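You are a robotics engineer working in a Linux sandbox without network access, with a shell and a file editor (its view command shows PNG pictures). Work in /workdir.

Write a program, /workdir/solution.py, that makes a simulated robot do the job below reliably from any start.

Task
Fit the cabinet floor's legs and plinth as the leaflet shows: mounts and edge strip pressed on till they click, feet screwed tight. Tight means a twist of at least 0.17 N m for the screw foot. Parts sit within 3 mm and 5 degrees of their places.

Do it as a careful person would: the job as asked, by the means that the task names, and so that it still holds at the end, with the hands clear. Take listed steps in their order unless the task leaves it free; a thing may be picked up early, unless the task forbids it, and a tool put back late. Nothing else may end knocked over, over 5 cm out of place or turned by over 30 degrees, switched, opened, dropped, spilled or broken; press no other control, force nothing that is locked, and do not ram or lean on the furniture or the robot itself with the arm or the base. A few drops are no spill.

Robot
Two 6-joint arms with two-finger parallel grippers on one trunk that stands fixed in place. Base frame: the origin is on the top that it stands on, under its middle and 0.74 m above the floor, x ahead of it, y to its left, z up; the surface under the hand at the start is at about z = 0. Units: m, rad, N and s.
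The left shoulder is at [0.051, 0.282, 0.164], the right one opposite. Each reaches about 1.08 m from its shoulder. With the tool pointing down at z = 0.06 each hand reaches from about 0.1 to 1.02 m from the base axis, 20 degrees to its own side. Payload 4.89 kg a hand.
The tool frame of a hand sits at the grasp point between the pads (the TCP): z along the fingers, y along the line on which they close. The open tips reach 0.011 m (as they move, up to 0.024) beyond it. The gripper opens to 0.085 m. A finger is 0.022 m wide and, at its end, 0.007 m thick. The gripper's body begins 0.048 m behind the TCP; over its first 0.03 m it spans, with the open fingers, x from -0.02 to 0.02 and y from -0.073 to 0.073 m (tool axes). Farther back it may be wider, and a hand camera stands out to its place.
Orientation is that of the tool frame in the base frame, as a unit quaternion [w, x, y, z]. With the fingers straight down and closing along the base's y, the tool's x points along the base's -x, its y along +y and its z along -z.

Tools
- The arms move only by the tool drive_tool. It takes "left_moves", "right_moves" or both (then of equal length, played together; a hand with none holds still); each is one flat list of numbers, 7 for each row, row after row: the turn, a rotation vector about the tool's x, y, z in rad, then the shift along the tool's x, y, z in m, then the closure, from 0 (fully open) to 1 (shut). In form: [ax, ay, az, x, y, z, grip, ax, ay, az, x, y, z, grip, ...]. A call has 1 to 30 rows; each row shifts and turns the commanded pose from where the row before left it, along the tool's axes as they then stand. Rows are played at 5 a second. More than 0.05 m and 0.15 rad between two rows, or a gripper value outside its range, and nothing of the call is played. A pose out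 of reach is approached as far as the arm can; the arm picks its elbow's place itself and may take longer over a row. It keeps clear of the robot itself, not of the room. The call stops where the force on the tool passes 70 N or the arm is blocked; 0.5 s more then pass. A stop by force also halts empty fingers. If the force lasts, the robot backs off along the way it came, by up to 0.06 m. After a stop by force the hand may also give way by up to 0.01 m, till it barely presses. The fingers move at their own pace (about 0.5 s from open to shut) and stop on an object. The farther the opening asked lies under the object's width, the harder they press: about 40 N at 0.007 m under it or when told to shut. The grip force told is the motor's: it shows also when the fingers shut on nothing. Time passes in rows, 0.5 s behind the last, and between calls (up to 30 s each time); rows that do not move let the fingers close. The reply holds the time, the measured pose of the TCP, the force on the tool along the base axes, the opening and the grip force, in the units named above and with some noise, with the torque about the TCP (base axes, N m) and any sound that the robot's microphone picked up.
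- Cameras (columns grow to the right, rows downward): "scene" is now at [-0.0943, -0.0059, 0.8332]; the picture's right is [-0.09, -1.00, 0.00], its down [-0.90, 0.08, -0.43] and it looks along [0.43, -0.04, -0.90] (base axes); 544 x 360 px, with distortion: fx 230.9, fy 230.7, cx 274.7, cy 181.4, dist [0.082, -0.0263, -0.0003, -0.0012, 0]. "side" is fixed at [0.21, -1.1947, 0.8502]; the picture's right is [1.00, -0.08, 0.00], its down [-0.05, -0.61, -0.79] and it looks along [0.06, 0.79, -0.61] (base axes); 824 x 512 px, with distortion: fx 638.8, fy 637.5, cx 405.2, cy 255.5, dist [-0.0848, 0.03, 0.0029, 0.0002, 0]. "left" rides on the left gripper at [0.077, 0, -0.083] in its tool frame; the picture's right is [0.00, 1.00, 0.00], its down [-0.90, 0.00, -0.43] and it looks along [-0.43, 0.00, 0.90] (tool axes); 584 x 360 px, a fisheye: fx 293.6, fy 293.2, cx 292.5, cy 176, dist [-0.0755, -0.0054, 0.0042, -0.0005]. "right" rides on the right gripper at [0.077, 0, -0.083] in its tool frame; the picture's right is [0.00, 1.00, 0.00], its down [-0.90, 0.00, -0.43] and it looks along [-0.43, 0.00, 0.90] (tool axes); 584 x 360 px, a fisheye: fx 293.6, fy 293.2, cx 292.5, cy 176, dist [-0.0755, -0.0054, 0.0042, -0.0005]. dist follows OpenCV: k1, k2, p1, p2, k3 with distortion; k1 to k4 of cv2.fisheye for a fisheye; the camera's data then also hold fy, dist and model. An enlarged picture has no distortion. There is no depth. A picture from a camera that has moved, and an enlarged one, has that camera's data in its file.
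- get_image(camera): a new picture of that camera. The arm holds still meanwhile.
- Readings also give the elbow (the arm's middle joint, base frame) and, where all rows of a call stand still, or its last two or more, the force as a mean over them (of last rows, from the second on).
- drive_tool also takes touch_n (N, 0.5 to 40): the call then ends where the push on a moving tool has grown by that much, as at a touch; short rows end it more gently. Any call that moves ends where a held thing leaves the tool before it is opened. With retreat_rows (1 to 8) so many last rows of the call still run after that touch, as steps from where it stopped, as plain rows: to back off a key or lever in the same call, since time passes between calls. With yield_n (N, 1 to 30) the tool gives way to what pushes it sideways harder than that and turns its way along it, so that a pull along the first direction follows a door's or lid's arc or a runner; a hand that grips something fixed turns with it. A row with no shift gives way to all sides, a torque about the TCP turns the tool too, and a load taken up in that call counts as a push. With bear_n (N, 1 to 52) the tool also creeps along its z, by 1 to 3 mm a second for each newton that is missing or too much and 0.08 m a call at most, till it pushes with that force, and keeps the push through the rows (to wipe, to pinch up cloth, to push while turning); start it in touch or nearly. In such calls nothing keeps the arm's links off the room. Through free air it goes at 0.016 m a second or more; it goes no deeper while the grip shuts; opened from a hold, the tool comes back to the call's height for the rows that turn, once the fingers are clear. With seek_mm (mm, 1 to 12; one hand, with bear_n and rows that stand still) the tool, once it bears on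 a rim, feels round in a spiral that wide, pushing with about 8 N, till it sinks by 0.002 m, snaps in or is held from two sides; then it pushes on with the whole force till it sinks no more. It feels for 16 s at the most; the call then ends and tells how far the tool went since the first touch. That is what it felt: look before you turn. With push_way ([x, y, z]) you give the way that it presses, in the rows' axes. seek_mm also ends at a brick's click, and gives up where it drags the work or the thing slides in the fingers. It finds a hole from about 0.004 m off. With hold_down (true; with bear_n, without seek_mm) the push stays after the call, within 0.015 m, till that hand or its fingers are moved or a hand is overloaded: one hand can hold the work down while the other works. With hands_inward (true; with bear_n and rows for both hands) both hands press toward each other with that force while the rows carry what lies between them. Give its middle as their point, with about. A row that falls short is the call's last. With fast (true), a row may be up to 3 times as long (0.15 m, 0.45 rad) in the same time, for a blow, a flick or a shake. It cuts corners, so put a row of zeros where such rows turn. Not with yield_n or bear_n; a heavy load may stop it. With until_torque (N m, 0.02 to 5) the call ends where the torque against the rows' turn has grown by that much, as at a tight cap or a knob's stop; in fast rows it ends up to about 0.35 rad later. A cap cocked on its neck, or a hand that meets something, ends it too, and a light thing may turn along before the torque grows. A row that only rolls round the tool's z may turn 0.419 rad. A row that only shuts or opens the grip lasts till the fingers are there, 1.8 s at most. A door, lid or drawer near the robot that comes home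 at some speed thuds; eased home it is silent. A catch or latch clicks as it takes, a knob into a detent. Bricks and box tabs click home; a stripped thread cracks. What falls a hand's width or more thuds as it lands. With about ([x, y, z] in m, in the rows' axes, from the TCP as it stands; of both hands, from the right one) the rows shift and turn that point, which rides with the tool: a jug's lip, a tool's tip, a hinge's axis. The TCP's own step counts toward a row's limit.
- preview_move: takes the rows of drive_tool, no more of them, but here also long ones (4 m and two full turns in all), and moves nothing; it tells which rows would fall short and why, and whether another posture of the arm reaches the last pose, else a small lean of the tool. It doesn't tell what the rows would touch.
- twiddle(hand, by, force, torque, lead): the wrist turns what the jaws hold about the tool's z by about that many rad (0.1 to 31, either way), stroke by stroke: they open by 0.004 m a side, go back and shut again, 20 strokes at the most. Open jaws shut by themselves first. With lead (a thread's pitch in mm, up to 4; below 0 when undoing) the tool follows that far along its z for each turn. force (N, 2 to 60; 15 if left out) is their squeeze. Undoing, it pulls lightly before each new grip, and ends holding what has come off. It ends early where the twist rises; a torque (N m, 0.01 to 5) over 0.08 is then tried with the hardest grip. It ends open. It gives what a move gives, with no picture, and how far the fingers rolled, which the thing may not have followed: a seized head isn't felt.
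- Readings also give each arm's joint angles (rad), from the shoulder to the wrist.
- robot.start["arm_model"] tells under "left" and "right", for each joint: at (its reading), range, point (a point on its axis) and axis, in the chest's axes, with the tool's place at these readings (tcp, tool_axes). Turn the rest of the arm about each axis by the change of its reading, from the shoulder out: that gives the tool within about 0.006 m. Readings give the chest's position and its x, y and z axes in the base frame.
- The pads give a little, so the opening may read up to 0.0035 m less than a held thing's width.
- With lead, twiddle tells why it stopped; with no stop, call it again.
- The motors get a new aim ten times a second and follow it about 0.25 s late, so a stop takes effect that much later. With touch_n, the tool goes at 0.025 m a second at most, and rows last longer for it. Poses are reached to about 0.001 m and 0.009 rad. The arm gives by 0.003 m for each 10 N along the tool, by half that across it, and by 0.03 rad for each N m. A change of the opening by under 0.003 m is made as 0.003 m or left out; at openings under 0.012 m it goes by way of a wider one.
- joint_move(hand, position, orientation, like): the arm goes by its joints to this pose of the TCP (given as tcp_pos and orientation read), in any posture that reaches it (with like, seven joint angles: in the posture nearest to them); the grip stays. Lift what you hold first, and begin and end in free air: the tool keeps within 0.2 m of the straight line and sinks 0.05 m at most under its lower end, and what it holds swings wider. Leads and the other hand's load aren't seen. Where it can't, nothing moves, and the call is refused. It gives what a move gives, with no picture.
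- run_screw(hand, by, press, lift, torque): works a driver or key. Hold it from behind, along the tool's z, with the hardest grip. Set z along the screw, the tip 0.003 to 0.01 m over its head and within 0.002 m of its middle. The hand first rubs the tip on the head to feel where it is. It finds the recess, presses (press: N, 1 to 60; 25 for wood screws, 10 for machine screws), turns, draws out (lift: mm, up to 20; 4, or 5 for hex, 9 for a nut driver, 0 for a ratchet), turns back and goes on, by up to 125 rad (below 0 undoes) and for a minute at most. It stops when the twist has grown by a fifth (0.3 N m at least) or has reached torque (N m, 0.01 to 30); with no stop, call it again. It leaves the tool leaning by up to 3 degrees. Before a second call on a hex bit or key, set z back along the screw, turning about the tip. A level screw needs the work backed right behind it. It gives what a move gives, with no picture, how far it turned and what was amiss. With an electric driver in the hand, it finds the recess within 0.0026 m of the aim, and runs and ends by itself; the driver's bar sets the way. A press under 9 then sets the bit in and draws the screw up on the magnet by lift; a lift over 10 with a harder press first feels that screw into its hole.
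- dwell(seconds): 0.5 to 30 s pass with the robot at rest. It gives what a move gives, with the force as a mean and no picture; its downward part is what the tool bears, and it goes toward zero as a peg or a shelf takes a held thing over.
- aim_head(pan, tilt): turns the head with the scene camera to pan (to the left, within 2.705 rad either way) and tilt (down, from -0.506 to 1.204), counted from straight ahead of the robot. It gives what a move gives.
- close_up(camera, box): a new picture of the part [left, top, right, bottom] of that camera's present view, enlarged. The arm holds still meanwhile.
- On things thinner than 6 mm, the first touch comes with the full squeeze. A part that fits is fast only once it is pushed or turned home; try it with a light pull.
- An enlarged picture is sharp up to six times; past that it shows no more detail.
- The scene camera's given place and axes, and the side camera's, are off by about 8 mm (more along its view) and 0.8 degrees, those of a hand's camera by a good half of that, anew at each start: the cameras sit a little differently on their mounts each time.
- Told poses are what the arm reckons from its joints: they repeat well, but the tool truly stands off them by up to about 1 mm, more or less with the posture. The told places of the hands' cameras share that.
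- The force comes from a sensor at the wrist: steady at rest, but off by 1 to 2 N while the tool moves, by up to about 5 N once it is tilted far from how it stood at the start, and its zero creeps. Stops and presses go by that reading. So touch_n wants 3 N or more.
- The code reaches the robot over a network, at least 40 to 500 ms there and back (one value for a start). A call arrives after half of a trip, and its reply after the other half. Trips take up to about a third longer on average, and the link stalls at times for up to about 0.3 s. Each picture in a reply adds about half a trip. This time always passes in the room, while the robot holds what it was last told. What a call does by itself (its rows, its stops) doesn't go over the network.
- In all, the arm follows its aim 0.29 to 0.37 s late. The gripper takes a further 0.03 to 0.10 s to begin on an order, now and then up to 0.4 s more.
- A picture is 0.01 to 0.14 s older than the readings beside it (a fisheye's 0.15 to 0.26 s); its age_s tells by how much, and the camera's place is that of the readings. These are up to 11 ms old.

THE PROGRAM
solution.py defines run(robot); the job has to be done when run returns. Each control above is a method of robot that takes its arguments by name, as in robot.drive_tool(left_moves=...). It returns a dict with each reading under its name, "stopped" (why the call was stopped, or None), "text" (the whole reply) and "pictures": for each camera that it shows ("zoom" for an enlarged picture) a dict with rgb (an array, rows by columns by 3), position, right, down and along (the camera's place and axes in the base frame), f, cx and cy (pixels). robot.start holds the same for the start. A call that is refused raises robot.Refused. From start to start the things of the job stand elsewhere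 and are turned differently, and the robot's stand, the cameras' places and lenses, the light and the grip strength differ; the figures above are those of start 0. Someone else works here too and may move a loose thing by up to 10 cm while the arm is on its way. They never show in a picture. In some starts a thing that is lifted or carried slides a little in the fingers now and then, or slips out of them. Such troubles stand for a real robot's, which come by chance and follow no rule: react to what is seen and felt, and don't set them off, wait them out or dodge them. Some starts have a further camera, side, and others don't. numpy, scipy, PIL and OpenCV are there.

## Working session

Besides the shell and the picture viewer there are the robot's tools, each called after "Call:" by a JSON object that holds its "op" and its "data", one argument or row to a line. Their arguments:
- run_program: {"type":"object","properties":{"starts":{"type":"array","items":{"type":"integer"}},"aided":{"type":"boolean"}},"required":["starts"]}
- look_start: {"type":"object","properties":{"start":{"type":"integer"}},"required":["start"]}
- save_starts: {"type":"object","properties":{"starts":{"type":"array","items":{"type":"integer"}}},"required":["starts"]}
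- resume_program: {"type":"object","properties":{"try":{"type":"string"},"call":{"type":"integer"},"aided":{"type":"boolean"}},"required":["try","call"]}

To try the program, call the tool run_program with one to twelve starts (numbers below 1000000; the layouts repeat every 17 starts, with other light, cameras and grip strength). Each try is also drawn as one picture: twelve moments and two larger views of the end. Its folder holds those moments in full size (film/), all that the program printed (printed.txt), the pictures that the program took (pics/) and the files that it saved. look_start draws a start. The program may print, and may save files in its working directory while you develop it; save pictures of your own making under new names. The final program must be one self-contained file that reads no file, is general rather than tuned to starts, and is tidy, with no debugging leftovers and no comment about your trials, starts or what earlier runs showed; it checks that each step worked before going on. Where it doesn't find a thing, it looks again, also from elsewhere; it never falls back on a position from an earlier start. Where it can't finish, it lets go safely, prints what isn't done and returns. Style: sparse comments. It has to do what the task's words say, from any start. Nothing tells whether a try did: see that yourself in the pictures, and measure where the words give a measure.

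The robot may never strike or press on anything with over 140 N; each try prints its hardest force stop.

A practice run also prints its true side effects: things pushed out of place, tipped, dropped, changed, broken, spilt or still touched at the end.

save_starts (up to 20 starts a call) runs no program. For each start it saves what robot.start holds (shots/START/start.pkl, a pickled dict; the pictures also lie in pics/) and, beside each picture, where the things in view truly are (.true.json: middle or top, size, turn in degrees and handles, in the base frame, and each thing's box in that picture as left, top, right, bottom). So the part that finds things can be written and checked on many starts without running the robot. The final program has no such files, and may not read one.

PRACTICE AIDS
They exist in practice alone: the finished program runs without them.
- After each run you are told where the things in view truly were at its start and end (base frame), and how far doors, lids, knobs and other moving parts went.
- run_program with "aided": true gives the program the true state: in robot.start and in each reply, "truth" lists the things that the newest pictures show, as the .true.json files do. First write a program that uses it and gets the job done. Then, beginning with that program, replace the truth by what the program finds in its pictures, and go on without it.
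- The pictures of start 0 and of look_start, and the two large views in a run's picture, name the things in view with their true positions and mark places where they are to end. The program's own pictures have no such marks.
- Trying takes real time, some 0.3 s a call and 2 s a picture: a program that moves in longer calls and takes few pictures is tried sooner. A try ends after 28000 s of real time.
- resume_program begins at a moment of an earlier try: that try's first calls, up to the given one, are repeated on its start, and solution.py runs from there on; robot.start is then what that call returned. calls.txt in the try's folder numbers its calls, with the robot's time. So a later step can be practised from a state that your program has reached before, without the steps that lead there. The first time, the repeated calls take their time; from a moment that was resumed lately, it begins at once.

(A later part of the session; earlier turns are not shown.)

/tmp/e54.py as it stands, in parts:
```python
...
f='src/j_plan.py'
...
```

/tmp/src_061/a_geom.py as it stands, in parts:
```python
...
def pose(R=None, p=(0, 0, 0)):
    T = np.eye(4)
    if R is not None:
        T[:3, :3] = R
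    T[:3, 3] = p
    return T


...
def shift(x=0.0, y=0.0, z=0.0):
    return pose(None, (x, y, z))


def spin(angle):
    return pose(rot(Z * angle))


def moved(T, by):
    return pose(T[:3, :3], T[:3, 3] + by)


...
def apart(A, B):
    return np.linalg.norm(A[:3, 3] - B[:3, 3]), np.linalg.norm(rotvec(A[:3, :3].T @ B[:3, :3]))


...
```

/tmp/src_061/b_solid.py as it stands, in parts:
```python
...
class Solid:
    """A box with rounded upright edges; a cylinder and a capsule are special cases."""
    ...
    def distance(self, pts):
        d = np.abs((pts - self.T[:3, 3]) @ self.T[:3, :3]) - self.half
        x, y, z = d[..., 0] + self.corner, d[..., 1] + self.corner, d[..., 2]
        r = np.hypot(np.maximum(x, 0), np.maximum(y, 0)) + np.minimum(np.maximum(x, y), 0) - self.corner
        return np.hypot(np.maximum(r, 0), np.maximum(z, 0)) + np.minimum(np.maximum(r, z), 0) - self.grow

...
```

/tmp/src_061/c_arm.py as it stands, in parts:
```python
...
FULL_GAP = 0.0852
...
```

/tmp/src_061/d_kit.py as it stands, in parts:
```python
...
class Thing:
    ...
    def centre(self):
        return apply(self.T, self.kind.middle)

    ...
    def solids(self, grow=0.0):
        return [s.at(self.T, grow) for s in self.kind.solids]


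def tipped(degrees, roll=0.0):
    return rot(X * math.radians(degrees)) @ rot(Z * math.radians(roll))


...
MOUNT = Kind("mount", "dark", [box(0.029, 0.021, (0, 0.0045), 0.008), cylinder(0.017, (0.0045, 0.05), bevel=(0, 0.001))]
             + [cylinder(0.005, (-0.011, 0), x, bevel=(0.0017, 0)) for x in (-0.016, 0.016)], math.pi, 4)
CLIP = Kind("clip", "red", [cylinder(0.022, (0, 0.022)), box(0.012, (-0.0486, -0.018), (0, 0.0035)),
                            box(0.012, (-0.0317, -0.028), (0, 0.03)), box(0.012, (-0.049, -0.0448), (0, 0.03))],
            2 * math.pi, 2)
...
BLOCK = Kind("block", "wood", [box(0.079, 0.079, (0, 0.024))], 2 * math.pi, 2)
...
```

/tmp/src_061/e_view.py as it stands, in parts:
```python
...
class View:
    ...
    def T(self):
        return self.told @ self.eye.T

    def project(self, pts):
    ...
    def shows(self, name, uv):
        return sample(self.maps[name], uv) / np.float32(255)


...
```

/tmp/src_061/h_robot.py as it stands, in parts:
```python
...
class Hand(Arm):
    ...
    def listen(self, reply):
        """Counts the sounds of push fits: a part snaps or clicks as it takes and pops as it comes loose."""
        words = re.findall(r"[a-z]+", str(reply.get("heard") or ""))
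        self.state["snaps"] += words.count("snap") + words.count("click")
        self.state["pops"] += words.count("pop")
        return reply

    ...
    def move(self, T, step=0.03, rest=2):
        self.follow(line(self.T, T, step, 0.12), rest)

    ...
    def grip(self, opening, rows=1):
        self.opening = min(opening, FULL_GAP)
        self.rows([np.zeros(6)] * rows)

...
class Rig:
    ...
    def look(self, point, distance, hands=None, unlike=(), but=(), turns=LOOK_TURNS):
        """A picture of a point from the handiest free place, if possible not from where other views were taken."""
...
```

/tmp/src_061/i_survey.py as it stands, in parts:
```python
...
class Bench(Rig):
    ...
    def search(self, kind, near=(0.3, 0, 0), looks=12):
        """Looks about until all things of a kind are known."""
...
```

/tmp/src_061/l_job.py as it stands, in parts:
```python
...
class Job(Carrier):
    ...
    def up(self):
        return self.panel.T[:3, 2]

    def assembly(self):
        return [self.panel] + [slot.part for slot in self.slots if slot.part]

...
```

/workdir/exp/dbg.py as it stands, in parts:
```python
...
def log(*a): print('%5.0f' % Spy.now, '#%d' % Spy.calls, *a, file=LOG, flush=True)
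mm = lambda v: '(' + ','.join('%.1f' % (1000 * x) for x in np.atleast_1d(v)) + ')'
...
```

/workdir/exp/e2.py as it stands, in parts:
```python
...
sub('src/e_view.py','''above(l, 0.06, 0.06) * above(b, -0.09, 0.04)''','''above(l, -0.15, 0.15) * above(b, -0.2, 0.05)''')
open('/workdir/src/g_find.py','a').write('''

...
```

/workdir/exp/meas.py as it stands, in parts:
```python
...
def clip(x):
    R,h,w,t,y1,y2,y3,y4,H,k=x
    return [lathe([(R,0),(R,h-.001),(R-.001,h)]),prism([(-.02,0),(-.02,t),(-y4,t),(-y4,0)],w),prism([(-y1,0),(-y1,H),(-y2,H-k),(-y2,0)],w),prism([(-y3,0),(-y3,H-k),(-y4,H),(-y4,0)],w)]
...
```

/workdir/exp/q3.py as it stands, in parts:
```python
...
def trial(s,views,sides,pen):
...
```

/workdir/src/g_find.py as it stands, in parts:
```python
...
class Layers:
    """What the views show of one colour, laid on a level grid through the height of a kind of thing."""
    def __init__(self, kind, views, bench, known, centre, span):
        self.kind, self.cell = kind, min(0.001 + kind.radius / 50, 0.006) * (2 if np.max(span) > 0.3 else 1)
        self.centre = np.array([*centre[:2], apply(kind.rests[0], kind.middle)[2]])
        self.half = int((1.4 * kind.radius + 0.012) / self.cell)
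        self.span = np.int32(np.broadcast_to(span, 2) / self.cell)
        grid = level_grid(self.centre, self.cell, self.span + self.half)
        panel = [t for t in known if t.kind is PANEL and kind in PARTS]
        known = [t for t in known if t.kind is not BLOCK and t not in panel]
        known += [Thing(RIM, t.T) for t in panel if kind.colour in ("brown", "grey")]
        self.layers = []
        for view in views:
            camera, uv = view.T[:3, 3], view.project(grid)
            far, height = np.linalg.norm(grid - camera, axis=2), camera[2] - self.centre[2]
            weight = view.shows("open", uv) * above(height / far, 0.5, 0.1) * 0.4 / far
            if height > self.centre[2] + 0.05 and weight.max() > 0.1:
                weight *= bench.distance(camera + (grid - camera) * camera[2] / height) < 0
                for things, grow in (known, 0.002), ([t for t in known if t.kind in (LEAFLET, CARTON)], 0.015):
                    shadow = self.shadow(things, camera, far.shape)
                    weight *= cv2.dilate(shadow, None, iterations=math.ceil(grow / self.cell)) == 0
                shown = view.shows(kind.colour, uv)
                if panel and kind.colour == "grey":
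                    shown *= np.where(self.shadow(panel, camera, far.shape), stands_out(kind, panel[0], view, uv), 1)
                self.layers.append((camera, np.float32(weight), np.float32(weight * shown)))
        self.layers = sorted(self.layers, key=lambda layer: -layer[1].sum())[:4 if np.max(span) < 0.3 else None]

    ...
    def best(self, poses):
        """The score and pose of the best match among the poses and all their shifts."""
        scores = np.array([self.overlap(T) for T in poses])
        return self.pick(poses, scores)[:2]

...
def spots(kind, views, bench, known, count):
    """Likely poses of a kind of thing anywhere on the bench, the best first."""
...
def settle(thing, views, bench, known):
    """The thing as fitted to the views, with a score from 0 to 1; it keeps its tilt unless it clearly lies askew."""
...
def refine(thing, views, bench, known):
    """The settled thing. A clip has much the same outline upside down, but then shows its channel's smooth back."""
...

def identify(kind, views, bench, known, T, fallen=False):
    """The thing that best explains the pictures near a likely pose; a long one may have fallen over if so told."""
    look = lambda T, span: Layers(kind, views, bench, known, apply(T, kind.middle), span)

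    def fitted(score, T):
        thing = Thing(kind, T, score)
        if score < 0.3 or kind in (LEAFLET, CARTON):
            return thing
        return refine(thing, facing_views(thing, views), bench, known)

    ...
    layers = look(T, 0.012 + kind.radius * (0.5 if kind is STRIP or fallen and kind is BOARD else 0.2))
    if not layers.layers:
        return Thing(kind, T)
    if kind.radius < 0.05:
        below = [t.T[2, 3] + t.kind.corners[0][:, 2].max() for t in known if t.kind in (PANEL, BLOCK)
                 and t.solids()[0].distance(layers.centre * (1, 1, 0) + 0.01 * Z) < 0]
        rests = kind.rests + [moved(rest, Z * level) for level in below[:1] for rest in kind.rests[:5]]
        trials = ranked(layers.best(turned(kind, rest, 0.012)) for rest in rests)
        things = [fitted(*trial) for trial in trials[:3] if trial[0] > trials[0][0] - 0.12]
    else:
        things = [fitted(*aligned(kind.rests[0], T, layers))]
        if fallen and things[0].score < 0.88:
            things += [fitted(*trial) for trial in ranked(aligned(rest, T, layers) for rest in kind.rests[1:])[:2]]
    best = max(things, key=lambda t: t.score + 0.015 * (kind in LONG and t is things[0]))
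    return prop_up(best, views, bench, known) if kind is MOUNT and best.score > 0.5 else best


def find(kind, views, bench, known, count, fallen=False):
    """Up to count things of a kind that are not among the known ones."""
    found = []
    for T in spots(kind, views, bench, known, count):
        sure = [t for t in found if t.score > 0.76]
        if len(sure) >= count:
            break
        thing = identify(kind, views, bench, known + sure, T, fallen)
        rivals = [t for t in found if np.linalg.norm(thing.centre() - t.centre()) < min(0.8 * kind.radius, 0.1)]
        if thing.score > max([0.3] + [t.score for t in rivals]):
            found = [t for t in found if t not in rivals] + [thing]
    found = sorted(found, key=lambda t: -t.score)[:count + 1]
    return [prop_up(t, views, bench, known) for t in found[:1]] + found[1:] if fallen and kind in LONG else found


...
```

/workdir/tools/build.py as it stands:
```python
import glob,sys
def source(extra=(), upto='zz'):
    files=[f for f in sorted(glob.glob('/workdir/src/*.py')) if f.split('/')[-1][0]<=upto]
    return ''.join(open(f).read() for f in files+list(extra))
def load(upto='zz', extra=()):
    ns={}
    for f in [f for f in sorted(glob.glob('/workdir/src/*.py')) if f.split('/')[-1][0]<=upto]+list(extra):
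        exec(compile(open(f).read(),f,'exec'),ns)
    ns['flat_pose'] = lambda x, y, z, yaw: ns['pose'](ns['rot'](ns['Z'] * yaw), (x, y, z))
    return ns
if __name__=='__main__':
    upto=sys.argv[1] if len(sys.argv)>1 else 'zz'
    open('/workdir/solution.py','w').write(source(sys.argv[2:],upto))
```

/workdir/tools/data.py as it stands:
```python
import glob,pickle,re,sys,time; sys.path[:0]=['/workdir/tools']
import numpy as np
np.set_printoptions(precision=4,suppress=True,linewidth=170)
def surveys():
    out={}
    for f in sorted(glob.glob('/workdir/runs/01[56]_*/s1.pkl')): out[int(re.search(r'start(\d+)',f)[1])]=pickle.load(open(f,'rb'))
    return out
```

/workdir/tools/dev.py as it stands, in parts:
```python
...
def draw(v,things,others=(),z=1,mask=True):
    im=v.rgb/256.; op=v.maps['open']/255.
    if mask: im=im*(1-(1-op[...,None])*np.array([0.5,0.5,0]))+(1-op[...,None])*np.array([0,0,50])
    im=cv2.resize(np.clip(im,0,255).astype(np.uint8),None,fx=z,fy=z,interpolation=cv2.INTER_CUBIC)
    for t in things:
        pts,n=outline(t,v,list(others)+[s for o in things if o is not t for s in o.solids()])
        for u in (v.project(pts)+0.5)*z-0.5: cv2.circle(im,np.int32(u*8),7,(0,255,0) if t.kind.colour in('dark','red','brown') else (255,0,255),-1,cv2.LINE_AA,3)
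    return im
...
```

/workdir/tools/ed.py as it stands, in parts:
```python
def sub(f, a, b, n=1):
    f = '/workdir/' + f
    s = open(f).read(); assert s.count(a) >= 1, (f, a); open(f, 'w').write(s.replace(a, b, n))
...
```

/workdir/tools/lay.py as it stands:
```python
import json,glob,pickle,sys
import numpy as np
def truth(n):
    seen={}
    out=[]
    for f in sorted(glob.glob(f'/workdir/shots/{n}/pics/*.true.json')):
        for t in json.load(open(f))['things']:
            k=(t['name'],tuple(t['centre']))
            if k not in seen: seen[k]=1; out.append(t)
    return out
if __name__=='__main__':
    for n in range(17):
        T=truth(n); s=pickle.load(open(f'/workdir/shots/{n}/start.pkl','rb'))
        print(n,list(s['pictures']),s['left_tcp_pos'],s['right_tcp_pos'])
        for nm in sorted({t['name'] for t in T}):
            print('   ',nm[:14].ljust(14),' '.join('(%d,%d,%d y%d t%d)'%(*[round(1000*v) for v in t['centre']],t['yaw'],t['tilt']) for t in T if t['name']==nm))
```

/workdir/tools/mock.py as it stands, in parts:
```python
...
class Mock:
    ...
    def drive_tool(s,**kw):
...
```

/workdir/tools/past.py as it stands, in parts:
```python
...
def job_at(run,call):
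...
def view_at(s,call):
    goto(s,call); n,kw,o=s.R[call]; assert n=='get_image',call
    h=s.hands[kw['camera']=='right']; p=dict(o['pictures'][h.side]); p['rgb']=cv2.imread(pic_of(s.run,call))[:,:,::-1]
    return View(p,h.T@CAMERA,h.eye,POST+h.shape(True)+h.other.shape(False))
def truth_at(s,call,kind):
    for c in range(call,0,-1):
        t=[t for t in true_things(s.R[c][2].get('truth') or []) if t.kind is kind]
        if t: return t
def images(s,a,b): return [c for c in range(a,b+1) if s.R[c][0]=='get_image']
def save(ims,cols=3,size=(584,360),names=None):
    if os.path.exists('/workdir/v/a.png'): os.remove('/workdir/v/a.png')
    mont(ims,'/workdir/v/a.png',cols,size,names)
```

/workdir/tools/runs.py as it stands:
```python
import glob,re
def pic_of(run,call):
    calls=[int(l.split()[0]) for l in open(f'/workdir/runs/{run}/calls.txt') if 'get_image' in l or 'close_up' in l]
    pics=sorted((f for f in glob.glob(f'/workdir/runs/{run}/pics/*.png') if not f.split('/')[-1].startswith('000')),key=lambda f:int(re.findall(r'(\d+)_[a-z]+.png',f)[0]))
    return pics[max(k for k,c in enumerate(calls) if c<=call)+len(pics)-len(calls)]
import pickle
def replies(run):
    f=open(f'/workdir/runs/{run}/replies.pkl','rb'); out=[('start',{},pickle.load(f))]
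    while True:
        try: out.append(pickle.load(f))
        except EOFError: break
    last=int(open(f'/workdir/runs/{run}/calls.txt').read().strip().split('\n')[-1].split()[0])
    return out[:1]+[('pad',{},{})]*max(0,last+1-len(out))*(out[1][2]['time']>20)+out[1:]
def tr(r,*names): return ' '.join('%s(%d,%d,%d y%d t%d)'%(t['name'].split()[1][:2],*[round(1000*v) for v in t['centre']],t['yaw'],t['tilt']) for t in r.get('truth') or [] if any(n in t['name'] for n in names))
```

```bash
cd /workdir && cat > exp/m1.py <<'E'
import sys; sys.path[:0]=['/workdir/tools']
from past import *
ims=[];names=[]
for run,a,b in (('062_start161',254,292),('062_start169',307,335)):
    s=job_at(run,a); print(run,'top',s.top.T[:3,3],s.top.half, images(s,a,b))
    for c in images(s,a,b)[:6]:
        v=view_at(s,c); tr=truth_at(s,c,CLIP)
        raw=[(t['name'],np.round(t['centre'],4),t.get('yaw'),t.get('tilt')) for t in s.R[c][2].get('truth') or [] if 'clip' in t['name']]
        print(c,np.round(v.T[:3,3],3),raw)
        p=np.array([0.278,0.056,0.05]) if '161' in run else np.array([0.181,-0.034,0.06])
        uv=v.project(p[None])[0]; im=cv2.imread(pic_of(run,c))
        x,y=int(uv[0]),int(uv[1]); im=cv2.copyMakeBorder(im,200,200,200,200,0)
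        x=np.clip(x,-100,680);y=np.clip(y,-100,460)
        ims.append(cv2.resize(im[y+120:y+280,x+120:x+280],(320,320),interpolation=cv2.INTER_CUBIC)); names.append(str(c))
save(ims,6,(260,260),names)
E
OMP_NUM_THREADS=1 python exp/m1.py; sed -n 1,40p tools/dev.py
```

```text
062_start161 top [ 0.35 -0.05  0.  ] [0.435 0.645 1.   ] [257, 259, 261, 264, 267, 269, 271, 273, 275, 277, 279, 281, 283, 285, 287, 289, 292]
257 [0.287 0.054 0.348] [('plinth clip', array([0.556, 0.286, 0.015]), 89.0, 0), ('plinth clip', array([0.261, 0.055, 0.07 ]), -90.0, 14)]
259 [0.375 0.102 0.264] [('plinth clip', array([0.556, 0.286, 0.015]), 89.0, 0), ('plinth clip', array([0.261, 0.055, 0.07 ]), -90.0, 14)]
261 [0.48  0.309 0.221] [('plinth clip', array([0.556, 0.286, 0.015]), 89.0, 0), ('plinth clip', array([0.261, 0.055, 0.07 ]), -90.0, 14)]
264 [ 0.294 -0.049  0.208] [('plinth clip', array([0.556, 0.286, 0.015]), 89.0, 0), ('plinth clip', array([0.261, 0.055, 0.07 ]), -90.0, 14)]
267 [0.094 0.053 0.163] [('plinth clip', array([0.556, 0.286, 0.015]), 89.0, 0), ('plinth clip', array([0.261, 0.055, 0.07 ]), -90.0, 14)]
269 [ 0.189 -0.027  0.208] [('plinth clip', array([0.556, 0.286, 0.015]), 89.0, 0), ('plinth clip', array([0.261, 0.055, 0.07 ]), -90.0, 14)]
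062_start169 top [0.35 0.05 0.  ] [0.435 0.645 1.   ] [311, 313, 315, 317, 319, 322, 325, 327, 329, 331, 333, 335]
311 [ 0.469 -0.338  0.176] [('plinth clip', array([ 0.184, -0.052,  0.073]), 4.0, 22), ('plinth clip', array([ 0.391, -0.055,  0.041]), -2.0, 0)]
313 [ 0.427 -0.395  0.315] [('plinth clip', array([ 0.184, -0.052,  0.073]), 4.0, 22), ('plinth clip', array([ 0.391, -0.055,  0.041]), -2.0, 0)]
315 [ 0.304 -0.592  0.324] [('plinth clip', array([ 0.184, -0.052,  0.073]), 4.0, 22), ('plinth clip', array([ 0.391, -0.055,  0.041]), -2.0, 0)]
317 [0.479 0.073 0.341] [('plinth clip', array([ 0.184, -0.052,  0.073]), 4.0, 22), ('plinth clip', array([ 0.391, -0.055,  0.041]), -2.0, 0)]
319 [ 0.571 -0.136  0.414] [('plinth clip', array([ 0.184, -0.052,  0.073]), 4.0, 22), ('plinth clip', array([ 0.391, -0.055,  0.041]), -2.0, 0)]
322 [ 0.209 -0.169  0.347] [('plinth clip', array([ 0.184, -0.052,  0.073]), 4.0, 22), ('plinth clip', array([ 0.391, -0.055,  0.041]), -2.0, 0)]
import sys,os; sys.path[:0]=['/workdir/tools']
from data import *
from mont import mont
import build; globals().update(build.load())
from lay import truth
KINDS={'cabinet':PANEL,'leg mount':MOUNT,'plinth clip':CLIP,'screw foot':FOOT,'plinth board':BOARD,'plinth edge':STRIP}
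def true_things(tr):
    out=[]
    for t in tr:
        for k,K in KINDS.items():
            if t['name'].startswith(k):
                T=flat_pose(*t['centre'],math.radians(t['yaw']))@pose(tipped(t['tilt']))@shift(*-K.middle)
                if not any(o.kind is K and np.linalg.norm(o.centre()-t['centre'])<0.012 for o in out): out.append(Thing(K,T))
    return out
def robot_mask(arms,q,side,gap=FULL_GAP):
    out=[capsule((0,0,0),(-0.1,0,0.85),0.045),capsule((0,0,0.01),(0,0,0.08),0.05)]
    for s,a in arms.items():
        T,links=a.links(q[s])
        out+=[capsule(p[0],r[0],rad*0.85) for p,r,rad in links[:9 if s!=side else 6]]+[capsule(a.shoulder*(1,1,0.1),a.shoulder,0.065)]
        b=ROUGH_HAND if s!=side else hand_balls(gap)
        out+=[Solid(T[0]@shift(*r[:3]),(0,0,0),grow=r[3]) for r in b if r[0]<0.04 or s!=side]
    return out
def survey_views(n,d):
    st=pickle.load(open(f'/workdir/shots/{n%17}/start.pkl','rb')); arms={s:Arm(s,st) for s in('left','right')}; eyes={s:Eye() for s in arms}
    V=[View(p,eyes[p['side']],robot_mask(arms,p['q'],p['side'])) for p in d['views']]
    for v,p in zip(V,d['views']): v.tag=p['tag']
    return V,eyes
def draw(v,things,others=(),z=1,mask=True):
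    im=v.rgb/256.; op=v.maps['open']/255.
    if mask: im=im*(1-(1-op[...,None])*np.array([0.5,0.5,0]))+(1-op[...,None])*np.array([0,0,50])
    im=cv2.resize(np.clip(im,0,255).astype(np.uint8),None,fx=z,fy=z,interpolation=cv2.INTER_CUBIC)
    for t in things:
        pts,n=outline(t,v,list(others)+[s for o in things if o is not t for s in o.solids()])
        for u in (v.project(pts)+0.5)*z-0.5: cv2.circle(im,np.int32(u*8),7,(0,255,0) if t.kind.colour in('dark','red','brown') else (255,0,255),-1,cv2.LINE_AA,3)
    return im
def calibrated(n,d):
    st=pickle.load(open(f'/workdir/shots/{n%17}/start.pkl','rb')); arms={s:Arm(s,st) for s in('left','right')}; eyes={s:Eye() for s in arms}
    for s,T in pickle.load(open('/workdir/exp/eyes.pkl','rb'))[n].items(): eyes[s].T=T
    V=[View(p,eyes[p['side']],robot_mask(arms,p['q'],p['side'])) for p in d['views']]
    for v,p in zip(V,d['views']): v.tag=p['tag']
```

View /workdir/v/a.png

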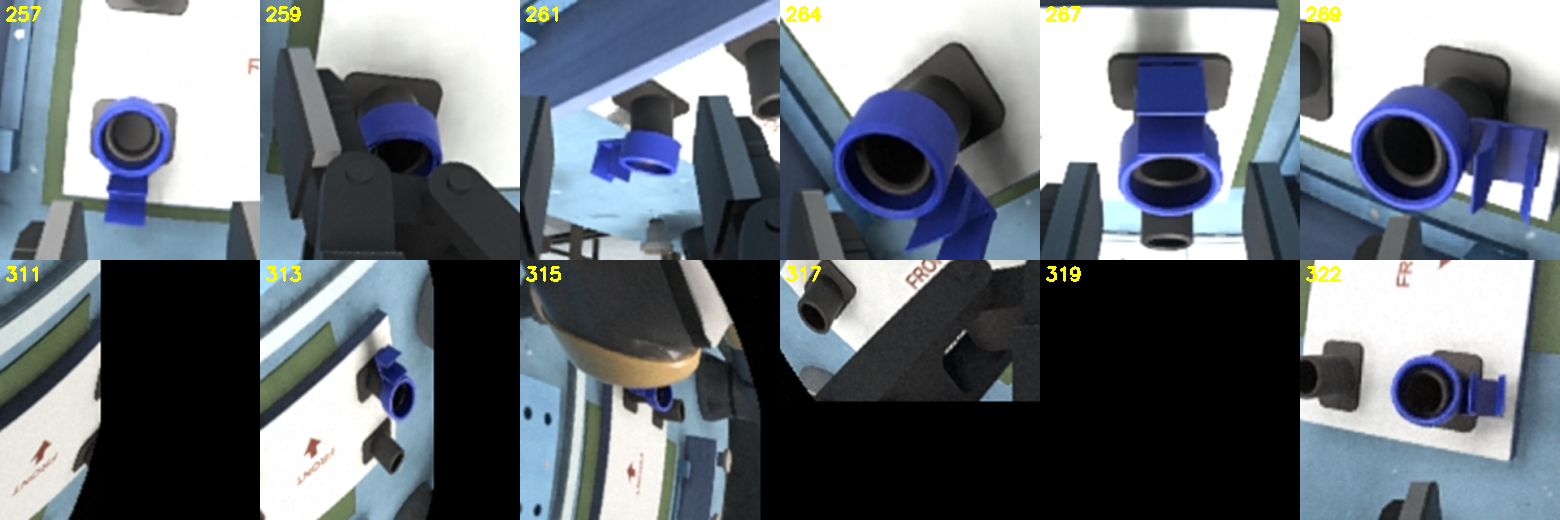

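```bash
cd /workdir && cp -r src /tmp/src_062 && cat > /tmp/e.py <<'E'
import sys; sys.path[:0]=['/workdir/tools']
from ed import *
sub('src/g_find.py','''def identify(kind, views''','''def perches(mount):
    """Poses about the origin of a clip that has fallen onto a mount: slid down, or wedged at its top."""
    rests = [shift(z=mount.T[2, 3] + z) @ pose(tipped(tilt)) for z, tilt in ((0.0045, 0), (0.038, 18), (0.058, 165))]
    return [[spin(turn) @ rest for turn in np.arange(0, 6.2, 0.26)] for rest in rests]


def identify(kind, views''')
sub('src/g_find.py','''        things = [fitted(*trial) for trial in trials[:3] if trial[0] > trials[0][0] - 0.12]
''','''        things = [fitted(*trial) for trial in trials[:3] if trial[0] > trials[0][0] - 0.12]
        for mount in [t for t in known if t.kind is MOUNT and t.T[2, 2] > 0.99] * (fallen and kind is CLIP):
            layers = look(mount.T @ shift(*-kind.middle), 0.004)
            if np.linalg.norm((mount.T - T)[:2, 3]) < 0.09 and layers.layers:
                things += [fitted(*layers.best(poses)) for poses in perches(mount)]
''')
E
python /tmp/e.py; cat > exp/m2.py <<'E'
import sys; sys.path[:0]=['/workdir/tools']
from past import *
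import time
ims=[];names=[]
for run,a,sets in (('062_start161',254,[[257],[267],[267,269],[257,264],[271,273,275]]),('062_start169',307,[[322],[322,325],[313,315,317,319,322,325,327],[329,331,333,335]])):
    s=job_at(run,a)
    for cs in sets:
        V=[view_at(s,c) for c in cs]; tr=truth_at(s,cs[-1],CLIP)
        t=min(tr,key=lambda t:-t.centre()[2])
        known=[k for k in s.things if k.kind is not CLIP or k in s.assembly() or np.linalg.norm(k.centre()-(0.556,0.286,0.015))<0.03]
        t0=time.time(); F=find(CLIP,V,s.top,known,1,True)
        print(run,cs,'%.1fs'%(time.time()-t0),[('%.2f'%f.score,np.round(1000*(f.centre()-t.centre())),np.round(np.degrees(apart(f.T,t.T)[1]))) for f in F])
        r=refine(t,V,s.top,known); print('     from truth %.2f'%r.score,np.round(1000*(r.centre()-t.centre())),np.round(np.degrees(apart(r.T,t.T)[1])),'true origin',np.round(t.T[:3,3],4),np.round(t.T[:3,1],2), 'fit',np.round(r.T[:3,3],4),np.round(r.T[:3,1],2))
E
OMP_NUM_THREADS=1 python exp/m2.py
```

```text
062_start161 [257] 0.8s [('0.79', array([ -7.,   4., -29.]), np.float64(161.0))]
     from truth 0.73 [ 1.  0. -1.] 0.0 true origin [0.2778 0.055  0.0587] [0.97 0.   0.24] fit [0.2787 0.0553 0.0582] [0.97 0.01 0.24]
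062_start161 [267] 0.0s []
     from truth 0.30 [-3.  0. -0.] 1.0 true origin [0.2778 0.055  0.0587] [0.97 0.   0.24] fit [0.2746 0.0552 0.0586] [0.97 0.01 0.25]
062_start161 [267, 269] 1.2s [('0.78', array([ 1.,  1., -2.]), np.float64(3.0))]
     from truth 0.79 [ 0.  0. -1.] 0.0 true origin [0.2778 0.055  0.0587] [0.97 0.   0.24] fit [0.2781 0.0554 0.0578] [0.97 0.01 0.24]
062_start161 [257, 264] 1.3s [('0.90', array([ 0.,  1., -2.]), np.float64(1.0))]
     from truth 0.89 [ 0.  0. -1.] 0.0 true origin [0.2778 0.055  0.0587] [0.97 0.   0.24] fit [0.2781 0.0553 0.0576] [0.97 0.   0.24]
062_start161 [271, 273, 275] 2.3s [('0.84', array([ 1.,  0., -2.]), np.float64(1.0))]
     from truth 0.83 [ 0.  0. -1.] 1.0 true origin [0.2778 0.055  0.0587] [0.97 0.   0.24] fit [0.2782 0.0553 0.0573] [0.97 0.01 0.24]
062_start169 [322] 0.6s [('0.52', array([ -5., -14., -37.]), np.float64(112.0))]
     from truth 0.49 [-1.  0. -1.] 11.0 true origin [ 0.1827 -0.0339  0.0642] [-0.06  0.92  0.37] fit [ 0.1798 -0.0349  0.0612] [-0.02  0.96  0.26]
062_start169 [322, 325] 0.6s [('0.52', array([ -5., -14., -37.]), np.float64(112.0))]
     from truth 0.49 [-1.  0. -1.] 11.0 true origin [ 0.1827 -0.0339  0.0642] [-0.06  0.92  0.37] fit [ 0.1798 -0.0349  0.0612] [-0.02  0.96  0.26]
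062_start169 [313, 315, 317, 319, 322, 325, 327] 0.1s []
     from truth 0.78 [-1.  0. -2.] 10.0 true origin [ 0.1827 -0.0339  0.0642] [-0.06  0.92  0.37] fit [ 0.1801 -0.0347  0.0613] [-0.02  0.95  0.3 ]
062_start169 [329, 331, 333, 335] 1.5s [('0.41', array([-27., -16., -14.]), np.float64(71.0))]
     from truth 0.48 [-3.  1.  0.] 7.0 true origin [ 0.1827 -0.0339  0.0642] [-0.06  0.92  0.37] fit [ 0.1821 -0.0334  0.0642] [0.05 0.93 0.37]
```

```bash
cd /workdir && cat > exp/m3.py <<'E'
import sys; sys.path[:0]=['/workdir/tools']
from past import *
ims=[];names=[]
run,a='062_start169',307
s=job_at(run,a)
known=[k for k in s.things if k.kind is not CLIP or k in s.assembly()]
for c in images(s,311,402):
    v=view_at(s,c); t=min(truth_at(s,c,CLIP),key=lambda t:-t.centre()[2])
    uv=v.project(t.centre()[None])[0]
    if v.shows('open',uv[None])[0]<0.5: continue
    r=settle(t,[v],s.top,known)
    L=Layers(CLIP,[v],s.top,known,t.centre(),0)
    print(c,np.round(v.T[:3,3],2),'%.2f back %.2f'%(r.score,r.backing),'ovl',L.best([moved(t.T,t.centre()*(-1,-1,0))])[0] if L.layers else None)
    im=draw(v,[t],[x for k in known for x in k.solids()],2); x,y=np.int32(uv*2); im=cv2.copyMakeBorder(im,200,200,200,200,0)
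    ims.append(im[y+70:y+330,x+70:x+330]); names.append(str(c))
save(ims[:12],6,(260,260),names)
E
OMP_NUM_THREADS=1 python exp/m3.py
```

```text
313 [ 0.43 -0.4   0.32] 0.43 back 0.86 ovl 0.13755597
315 [ 0.3  -0.59  0.32] 0.20 back 0.50 ovl 0.0
322 [ 0.21 -0.17  0.35] 0.49 back 0.91 ovl 0.19397102
327 [ 0.06 -0.23  0.35] 0.46 back 0.82 ovl 0.21239673
335 [ 0.45 -0.17  0.35] 0.48 back 0.78 ovl 0.22143082
339 [0.28 0.01 0.23] 0.91 back 0.90 ovl 0.84121466
347 [0.18 0.1  0.31] 0.72 back 0.81 ovl 0.62075996
349 [0.3  0.65 0.32] 0.00 back 0.00 ovl None
353 [ 0.15 -0.02  0.29] 0.85 back 0.87 ovl 0.79764646
357 [ 0.57 -0.38  0.23] 0.30 back 0.76 ovl 1.0177297e-19
369 [ 0.05 -0.59  0.33] 0.17 back 0.42 ovl 0.0
371 [ 0.12 -0.2   0.33] 0.37 back 0.85 ovl 0.060831908
376 [0.13 0.18 0.22] 0.32 back 0.78 ovl 0.0040146206
382 [0.45 0.07 0.3 ] 0.72 back 0.86 ovl 0.66534805
386 [ 0.22 -0.12  0.32] 0.61 back 0.91 ovl 0.38244748
398 [0.35 0.27 0.25] 0.33 back 0.82 ovl 0.0
```

View /workdir/v/a.png

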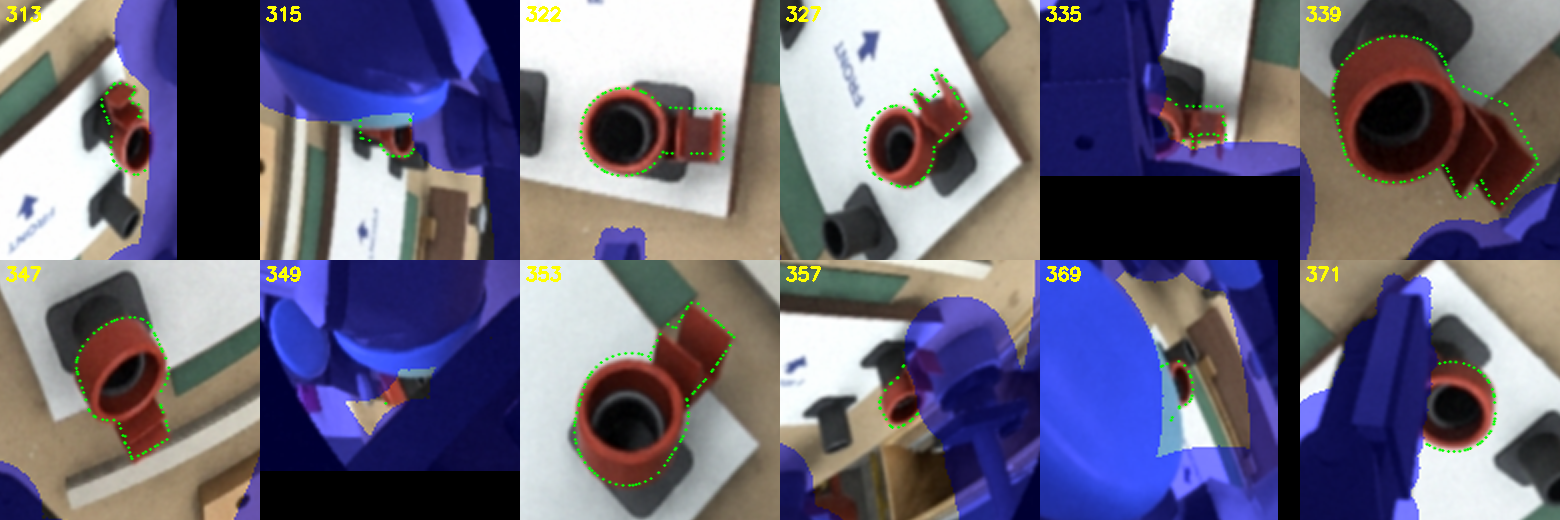

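```bash
cd /workdir && cp /tmp/src_062/g_find.py src/g_find.py && cat > /tmp/e.py <<'E'
import sys; sys.path[:0]=['/workdir/tools']
from ed import *
sub('src/g_find.py','''def identify(kind, views''','''def posts(kind, known):
    """The upright mounts onto which a thing of this kind may have fallen."""
    return [t for t in known if kind is CLIP and t.kind is MOUNT and t.T[2, 2] > 0.99]


def perches(post):
    """Poses about the origin of a clip on an upright mount: slid down, or wedged at the top either way up."""
    rests = [shift(z=post.T[2, 3] + z) @ pose(tipped(tilt)) for z, tilt in ((0.0045, 0), (0.039, 18), (0.058, 165))]
    return [[spin(turn) @ rest for turn in np.arange(0, 6.2, 0.26)] for rest in rests]


def identify(kind, views''')
sub('src/g_find.py','''        things = [fitted(*trial) for trial in trials[:3] if trial[0] > trials[0][0] - 0.12]
''','''        things = [fitted(*trial) for trial in trials[:3] if trial[0] > trials[0][0] - 0.12]
        for post in posts(kind, known) * fallen:
            layers = Layers(kind, views, bench, known, post.centre(), 0.004)
            if layers.layers and np.linalg.norm((post.T - T)[:2, 3]) < 0.08:
                things += [fitted(*layers.best(poses)) for poses in perches(post)]
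''')
sub('src/g_find.py','''    for T in spots(kind, views, bench, known, count):
''','''    for T in [post.T for post in posts(kind, known)] * fallen + spots(kind, views, bench, known, count):
''')
sub('src/g_find.py','''        known = [t for t in known if t.kind is not BLOCK and t not in panel]
''','''        under = [t for t in posts(kind, known) if np.linalg.norm((t.centre() - self.centre)[:2]) < 0.03]
        known = [t for t in known if t.kind is not BLOCK and t not in panel + under]
''')
E
python /tmp/e.py; sed -i 's/\[329,331,333,335\]\]/[329,331,333,335],[339],[347],[322,327,335],[353],[382],[386]]/' exp/m2.py; OMP_NUM_THREADS=1 python exp/m2.py | cut -c1-150
```

```text
062_start161 [257] 3.5s [('0.75', array([-19.,  -3., -34.]), np.float64(112.0)), ('0.71', array([1., 0., 0.]), np.float64(4.0))]
     from truth 0.71 [ 1.  0. -1.] 0.0 true origin [0.2778 0.055  0.0587] [0.97 0.   0.24] fit [0.2787 0.0553 0.0582] [0.97 0.01 0.24]
062_start161 [267] 0.9s [('0.86', array([-3.,  0., -0.]), np.float64(4.0))]
     from truth 0.84 [-3.  0. -0.] 1.0 true origin [0.2778 0.055  0.0587] [0.97 0.   0.24] fit [0.2746 0.0552 0.0586] [0.97 0.01 0.25]
062_start161 [267, 269] 4.8s [('0.75', array([ 1.,  1., -3.]), np.float64(1.0))]
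     from truth 0.77 [ 0.  0. -1.] 0.0 true origin [0.2778 0.055  0.0587] [0.97 0.   0.24] fit [0.2781 0.0554 0.0578] [0.97 0.01 0.24]
062_start161 [257, 264] 1.7s [('0.78', array([ 0.,  1., -2.]), np.float64(1.0))]
     from truth 0.77 [ 0.  0. -1.] 0.0 true origin [0.2778 0.055  0.0587] [0.97 0.   0.24] fit [0.2781 0.0553 0.0576] [0.97 0.   0.24]
062_start161 [271, 273, 275] 9.2s [('0.74', array([ 1.,  0., -2.]), np.float64(1.0)), ('0.31', array([-42.,  16., -46.]), np.float64(93.0))]
     from truth 0.73 [ 0.  0. -1.] 1.0 true origin [0.2778 0.055  0.0587] [0.97 0.   0.24] fit [0.2782 0.0553 0.0573] [0.97 0.01 0.24]
062_start169 [322] 2.9s [('0.73', array([-1.,  0., -1.]), np.float64(12.0))]
     from truth 0.73 [-1.  0. -1.] 11.0 true origin [ 0.1827 -0.0339  0.0642] [-0.06  0.92  0.37] fit [ 0.1798 -0.0349  0.0612] [-0.02  0.96  0.26]
062_start169 [322, 325] 4.7s [('0.73', array([-1.,  0., -1.]), np.float64(12.0))]
     from truth 0.73 [-1.  0. -1.] 11.0 true origin [ 0.1827 -0.0339  0.0642] [-0.06  0.92  0.37] fit [ 0.1798 -0.0349  0.0612] [-0.02  0.96  0.26]
062_start169 [313, 315, 317, 319, 322, 325, 327] 8.9s [('0.76', array([-1.,  0., -2.]), np.float64(10.0))]
     from truth 0.72 [-2.  0. -1.] 4.0 true origin [ 0.1827 -0.0339  0.0642] [-0.06  0.92  0.37] fit [ 0.1822 -0.034   0.0627] [-0.01  0.93  0.36]
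062_start169 [329, 331, 333, 335] 5.2s [('0.72', array([-3.,  1., -1.]), np.float64(6.0))]
     from truth 0.72 [-3.  1.  0.] 7.0 true origin [ 0.1827 -0.0339  0.0642] [-0.06  0.92  0.37] fit [ 0.1821 -0.0334  0.0642] [0.05 0.93 0.37]
062_start169 [339] 1.4s [('0.83', array([-1.,  0., -1.]), np.float64(11.0))]
     from truth 0.83 [-1.  0. -1.] 11.0 true origin [ 0.1827 -0.0339  0.0642] [-0.06  0.92  0.37] fit [ 0.1799 -0.0341  0.063 ] [0.01 0.94 0.33]
062_start169 [347] 3.7s [('0.75', array([-4., -1., -8.]), np.float64(17.0))]
     from truth 0.83 [-1. -2. -1.] 9.0 true origin [ 0.1827 -0.0339  0.0642] [-0.06  0.92  0.37] fit [ 0.1805 -0.0362  0.0619] [-0.02  0.95  0.3 ]
062_start169 [322, 327, 335] 3.7s [('0.79', array([-1., -0., -1.]), np.float64(11.0))]
     from truth 0.79 [-1. -0. -1.] 11.0 true origin [ 0.1827 -0.0339  0.0642] [-0.06  0.92  0.37] fit [ 0.1799 -0.035   0.0618] [-0.02  0.96  0.28]
062_start169 [353] 1.4s [('0.79', array([-0.,  1., -2.]), np.float64(11.0))]
     from truth 0.79 [-0.  1. -2.] 11.0 true origin [ 0.1827 -0.0339  0.0642] [-0.06  0.92  0.37] fit [ 0.1804 -0.0335  0.0613] [-0.02  0.95  0.31]
062_start169 [382] 1.2s [('0.87', array([-2.,  0., -2.]), np.float64(9.0))]
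     from truth 0.89 [-1.  1. -1.] 9.0 true origin [ 0.1827 -0.0339  0.0642] [-0.06  0.92  0.37] fit [ 0.1813 -0.0343  0.0611] [-0.03  0.96  0.27]
062_start169 [386] 3.2s [('0.76', array([ -5., -14., -37.]), np.float64(108.0)), ('0.73', array([ 0., -0., -1.]), np.float64(11.0))]
     from truth 0.73 [ 0.  0. -0.] 10.0 true origin [ 0.1827 -0.0339  0.0642] [-0.06  0.92  0.37] fit [ 0.1812 -0.0344  0.0629] [-0.01  0.95  0.32]
```

```bash
cd /workdir && cat > exp/m4.py <<'E'
import sys; sys.path[:0]=['/workdir/tools']
from past import *
import re
for d in sorted(glob.glob('runs/05[67]_*')+glob.glob('runs/062_*')):
    cks=sorted(glob.glob(d+'/ck_*.pkl'))
    if not cks: continue
    top=Solid(*pickle.load(open(cks[0],'rb'))['top']); out=[]
    for l in open(d+'/log.txt'):
        m=re.search(r'next_move \w+ (\w+) .* cost ([\d.]+) .*detour to \(([^)]*)\)',l)
        if m: p=np.array(eval(m[3]))/1000; out.append('%s:%d'%(m[1][:2],-1000*top.distance(p)))
    print(d[5:],int(d.split('start')[1])%17,' '.join(out))
E
python exp/m4.py; cat exp/smoke.py | head -40
```

```text
056_start103 1 mo:293 mo:286 mo:290 fo:196
056_start108 6 mo:174 mo:165 mo:129
056_start109 7 mo:169 mo:315 mo:189 mo:138 mo:144
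056_start110 8 mo:175 mo:245 mo:226
056_start111 9 mo:156 mo:323 mo:154 cl:301 fo:118
056_start112 10 mo:184 mo:214 mo:206
056_start113 11 mo:308 fo:258
056_start114 12 mo:126 mo:126 mo:126
056_start115 13 mo:124 mo:124 fo:251 fo:108
056_start116 14 mo:309 mo:309 fo:198
056_start117 15 mo:204 mo:205 mo:206 cl:263
056_start118 16 mo:136 mo:186 mo:258
057_start119 0 mo:146 mo:149 mo:155
057_start120 1 mo:336 mo:339 mo:325 mo:176 fo:241
057_start121 2 mo:136 mo:373
057_start122 3 mo:275 mo:149 mo:146
057_start123 4 mo:129 mo:185 mo:185
057_start124 5 mo:160 mo:155 mo:206
057_start125 6 mo:309 mo:304 mo:306 mo:143
057_start126 7 mo:189 mo:186 mo:163 mo:164 mo:165
057_start127 8 mo:185 mo:290 mo:279
057_start128 9 mo:323 mo:320 mo:156 mo:170 cl:190 fo:121
057_start129 10 mo:129 mo:184 mo:209 mo:214 mo:273 mo:151 mo:135
057_start130 11 mo:174 mo:323
062_start160 7 mo:169 mo:200 mo:306 mo:171 mo:155 mo:309 mo:306
062_start161 8 mo:106 mo:243 mo:245 mo:290 cl:296 cl:167
062_start162 9 mo:333 mo:333 mo:334 mo:319 mo:319 mo:174 mo:179 fo:311
062_start163 10 mo:129 mo:126 mo:143 mo:186 mo:220 mo:234
062_start164 11 mo:135 mo:306 mo:315 mo:320 mo:296
062_start165 12 mo:155 mo:149 mo:155 mo:126 mo:243 cl:222
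062_start166 13 mo:154 mo:175 cl:172 cl:140 cl:249 cl:246 cl:156 cl:192 fo:251
062_start167 14 mo:315 mo:309 mo:159 mo:324 mo:309 mo:323 mo:155 mo:171 fo:178
062_start168 15 mo:164 mo:145 mo:166 mo:164 cl:263 fo:301
062_start169 16 mo:205 mo:200 mo:148 cl:169
062_start170 0 mo:169 mo:155 cl:255
062_start171 1 mo:309 mo:149 mo:135 mo:140 mo:163 mo:145 mo:146 cl:127 fo:251
import sys; sys.path[:0]=['tools']
import os
from mock import *
ns=Job.__init__.__globals__
n=int(sys.argv[1]); R=Mock(n); J=Job(R); world=true_world(n)
def fake_find(kind,views,bench,known,count,fallen=False):
    out=[t for t in world if t.kind is kind and t not in known]
    for t in out: t.score=0.9
    return out
ns['find']=fake_find; ns['find_bench']=lambda v:box((-0.07,0.77),(-0.7,0.7),1)
ns['fit']=lambda things,views,*a,**k:np.full((len(views),2),100.)
ns['refine']=lambda t,*a:Thing(t.kind,t.T,0.9); Job.unsnapped=lambda s:0
def tp(s,v): return 0.9
Job.track_plinth=tp; Hand.push=lambda s:np.zeros(3)
J.face_front=lambda:None; ns['find_blocks']=lambda *a:[t for t in world if t.kind is BLOCK]; ns['open_side']=lambda T,v:T
ns['Hand'].dropped=lambda s:False; Job.click_in=lambda s,h,slot:s.lower(h,slot,0) or True; ns['Hand'].twist=lambda s:0.3
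ns['Hand'].gap=property(lambda s:s.opening+(0.008 if getattr(s,'sq',0) else 0))
og=ns['Hand'].grip
def g(s,o,rows=1): s.sq=o<s.opening; s.sq and setattr(s,'sq',1); og(s,o,rows)
ns['Hand'].grip=g
Job.sink=lambda s,h,slot,height,**k:s.lower(h,slot,0.0005)
ost=Job.stroke
Job.stroke=lambda s,h,slot,a: ost(s,h,slot,a) or slot.turned>19
of=Job.fill
def fill(s,slot):
    t=time.time(); r=of(s,slot); print(slot.kind.name[0],r,'%.0f/%.0fs'%(R.r['time'],time.time()-t),end=' | ',flush=True); return r
Job.fill=fill
J.work(); J.finish(); print('end',R.r['time'])
```

```bash
cd /workdir && cat > exp/drop3.py <<'E'

# development only: lets clips fall just above their mounts, and stops after the clips
import random
DROP = dict(count=0, rnd=None, left=None)
def fall(hand):
    hand.state.update(hand.listen(hand.robot.drive_tool(**{hand.side + '_moves': [0, 0, 0, 0, 0, 0, max(1 - (hand.gap + 0.004) / FULL_GAP, 0)] * 6})))
    hand.grip(hand.opening, 2); DROP['count'] += 1; log('XDROP', hand.load.kind.name, mm(hand.T[:3, 3]), hand.gap)
_watch = Job.watch
def watch(s, hand, unlike=()):
    DROP['rnd'] = rnd = DROP['rnd'] or random.Random(int(1e4 * FIRST['left_tcp_pos'][0] + 1e3 * FIRST['pictures']['left']['f']))
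    if hand.load.kind is CLIP and DROP['count'] < 4 and rnd.random() < 0.7:
        hand.move(moved(hand.T, (rnd.gauss(0, 0.001), rnd.gauss(0, 0.001), rnd.choice([-0.018, -0.018, 0, 0, 0.035]))))
        fall(hand)
    return _watch(s, hand, unlike)
Job.watch = watch
_init = Job.__init__
def init(s, robot):
    _init(s, robot); s.steps = s.steps[:2]
Job.__init__ = init
E
python tools/build.py zz exp/dbg.py exp/drop3.py
```

```text
(no output)
```

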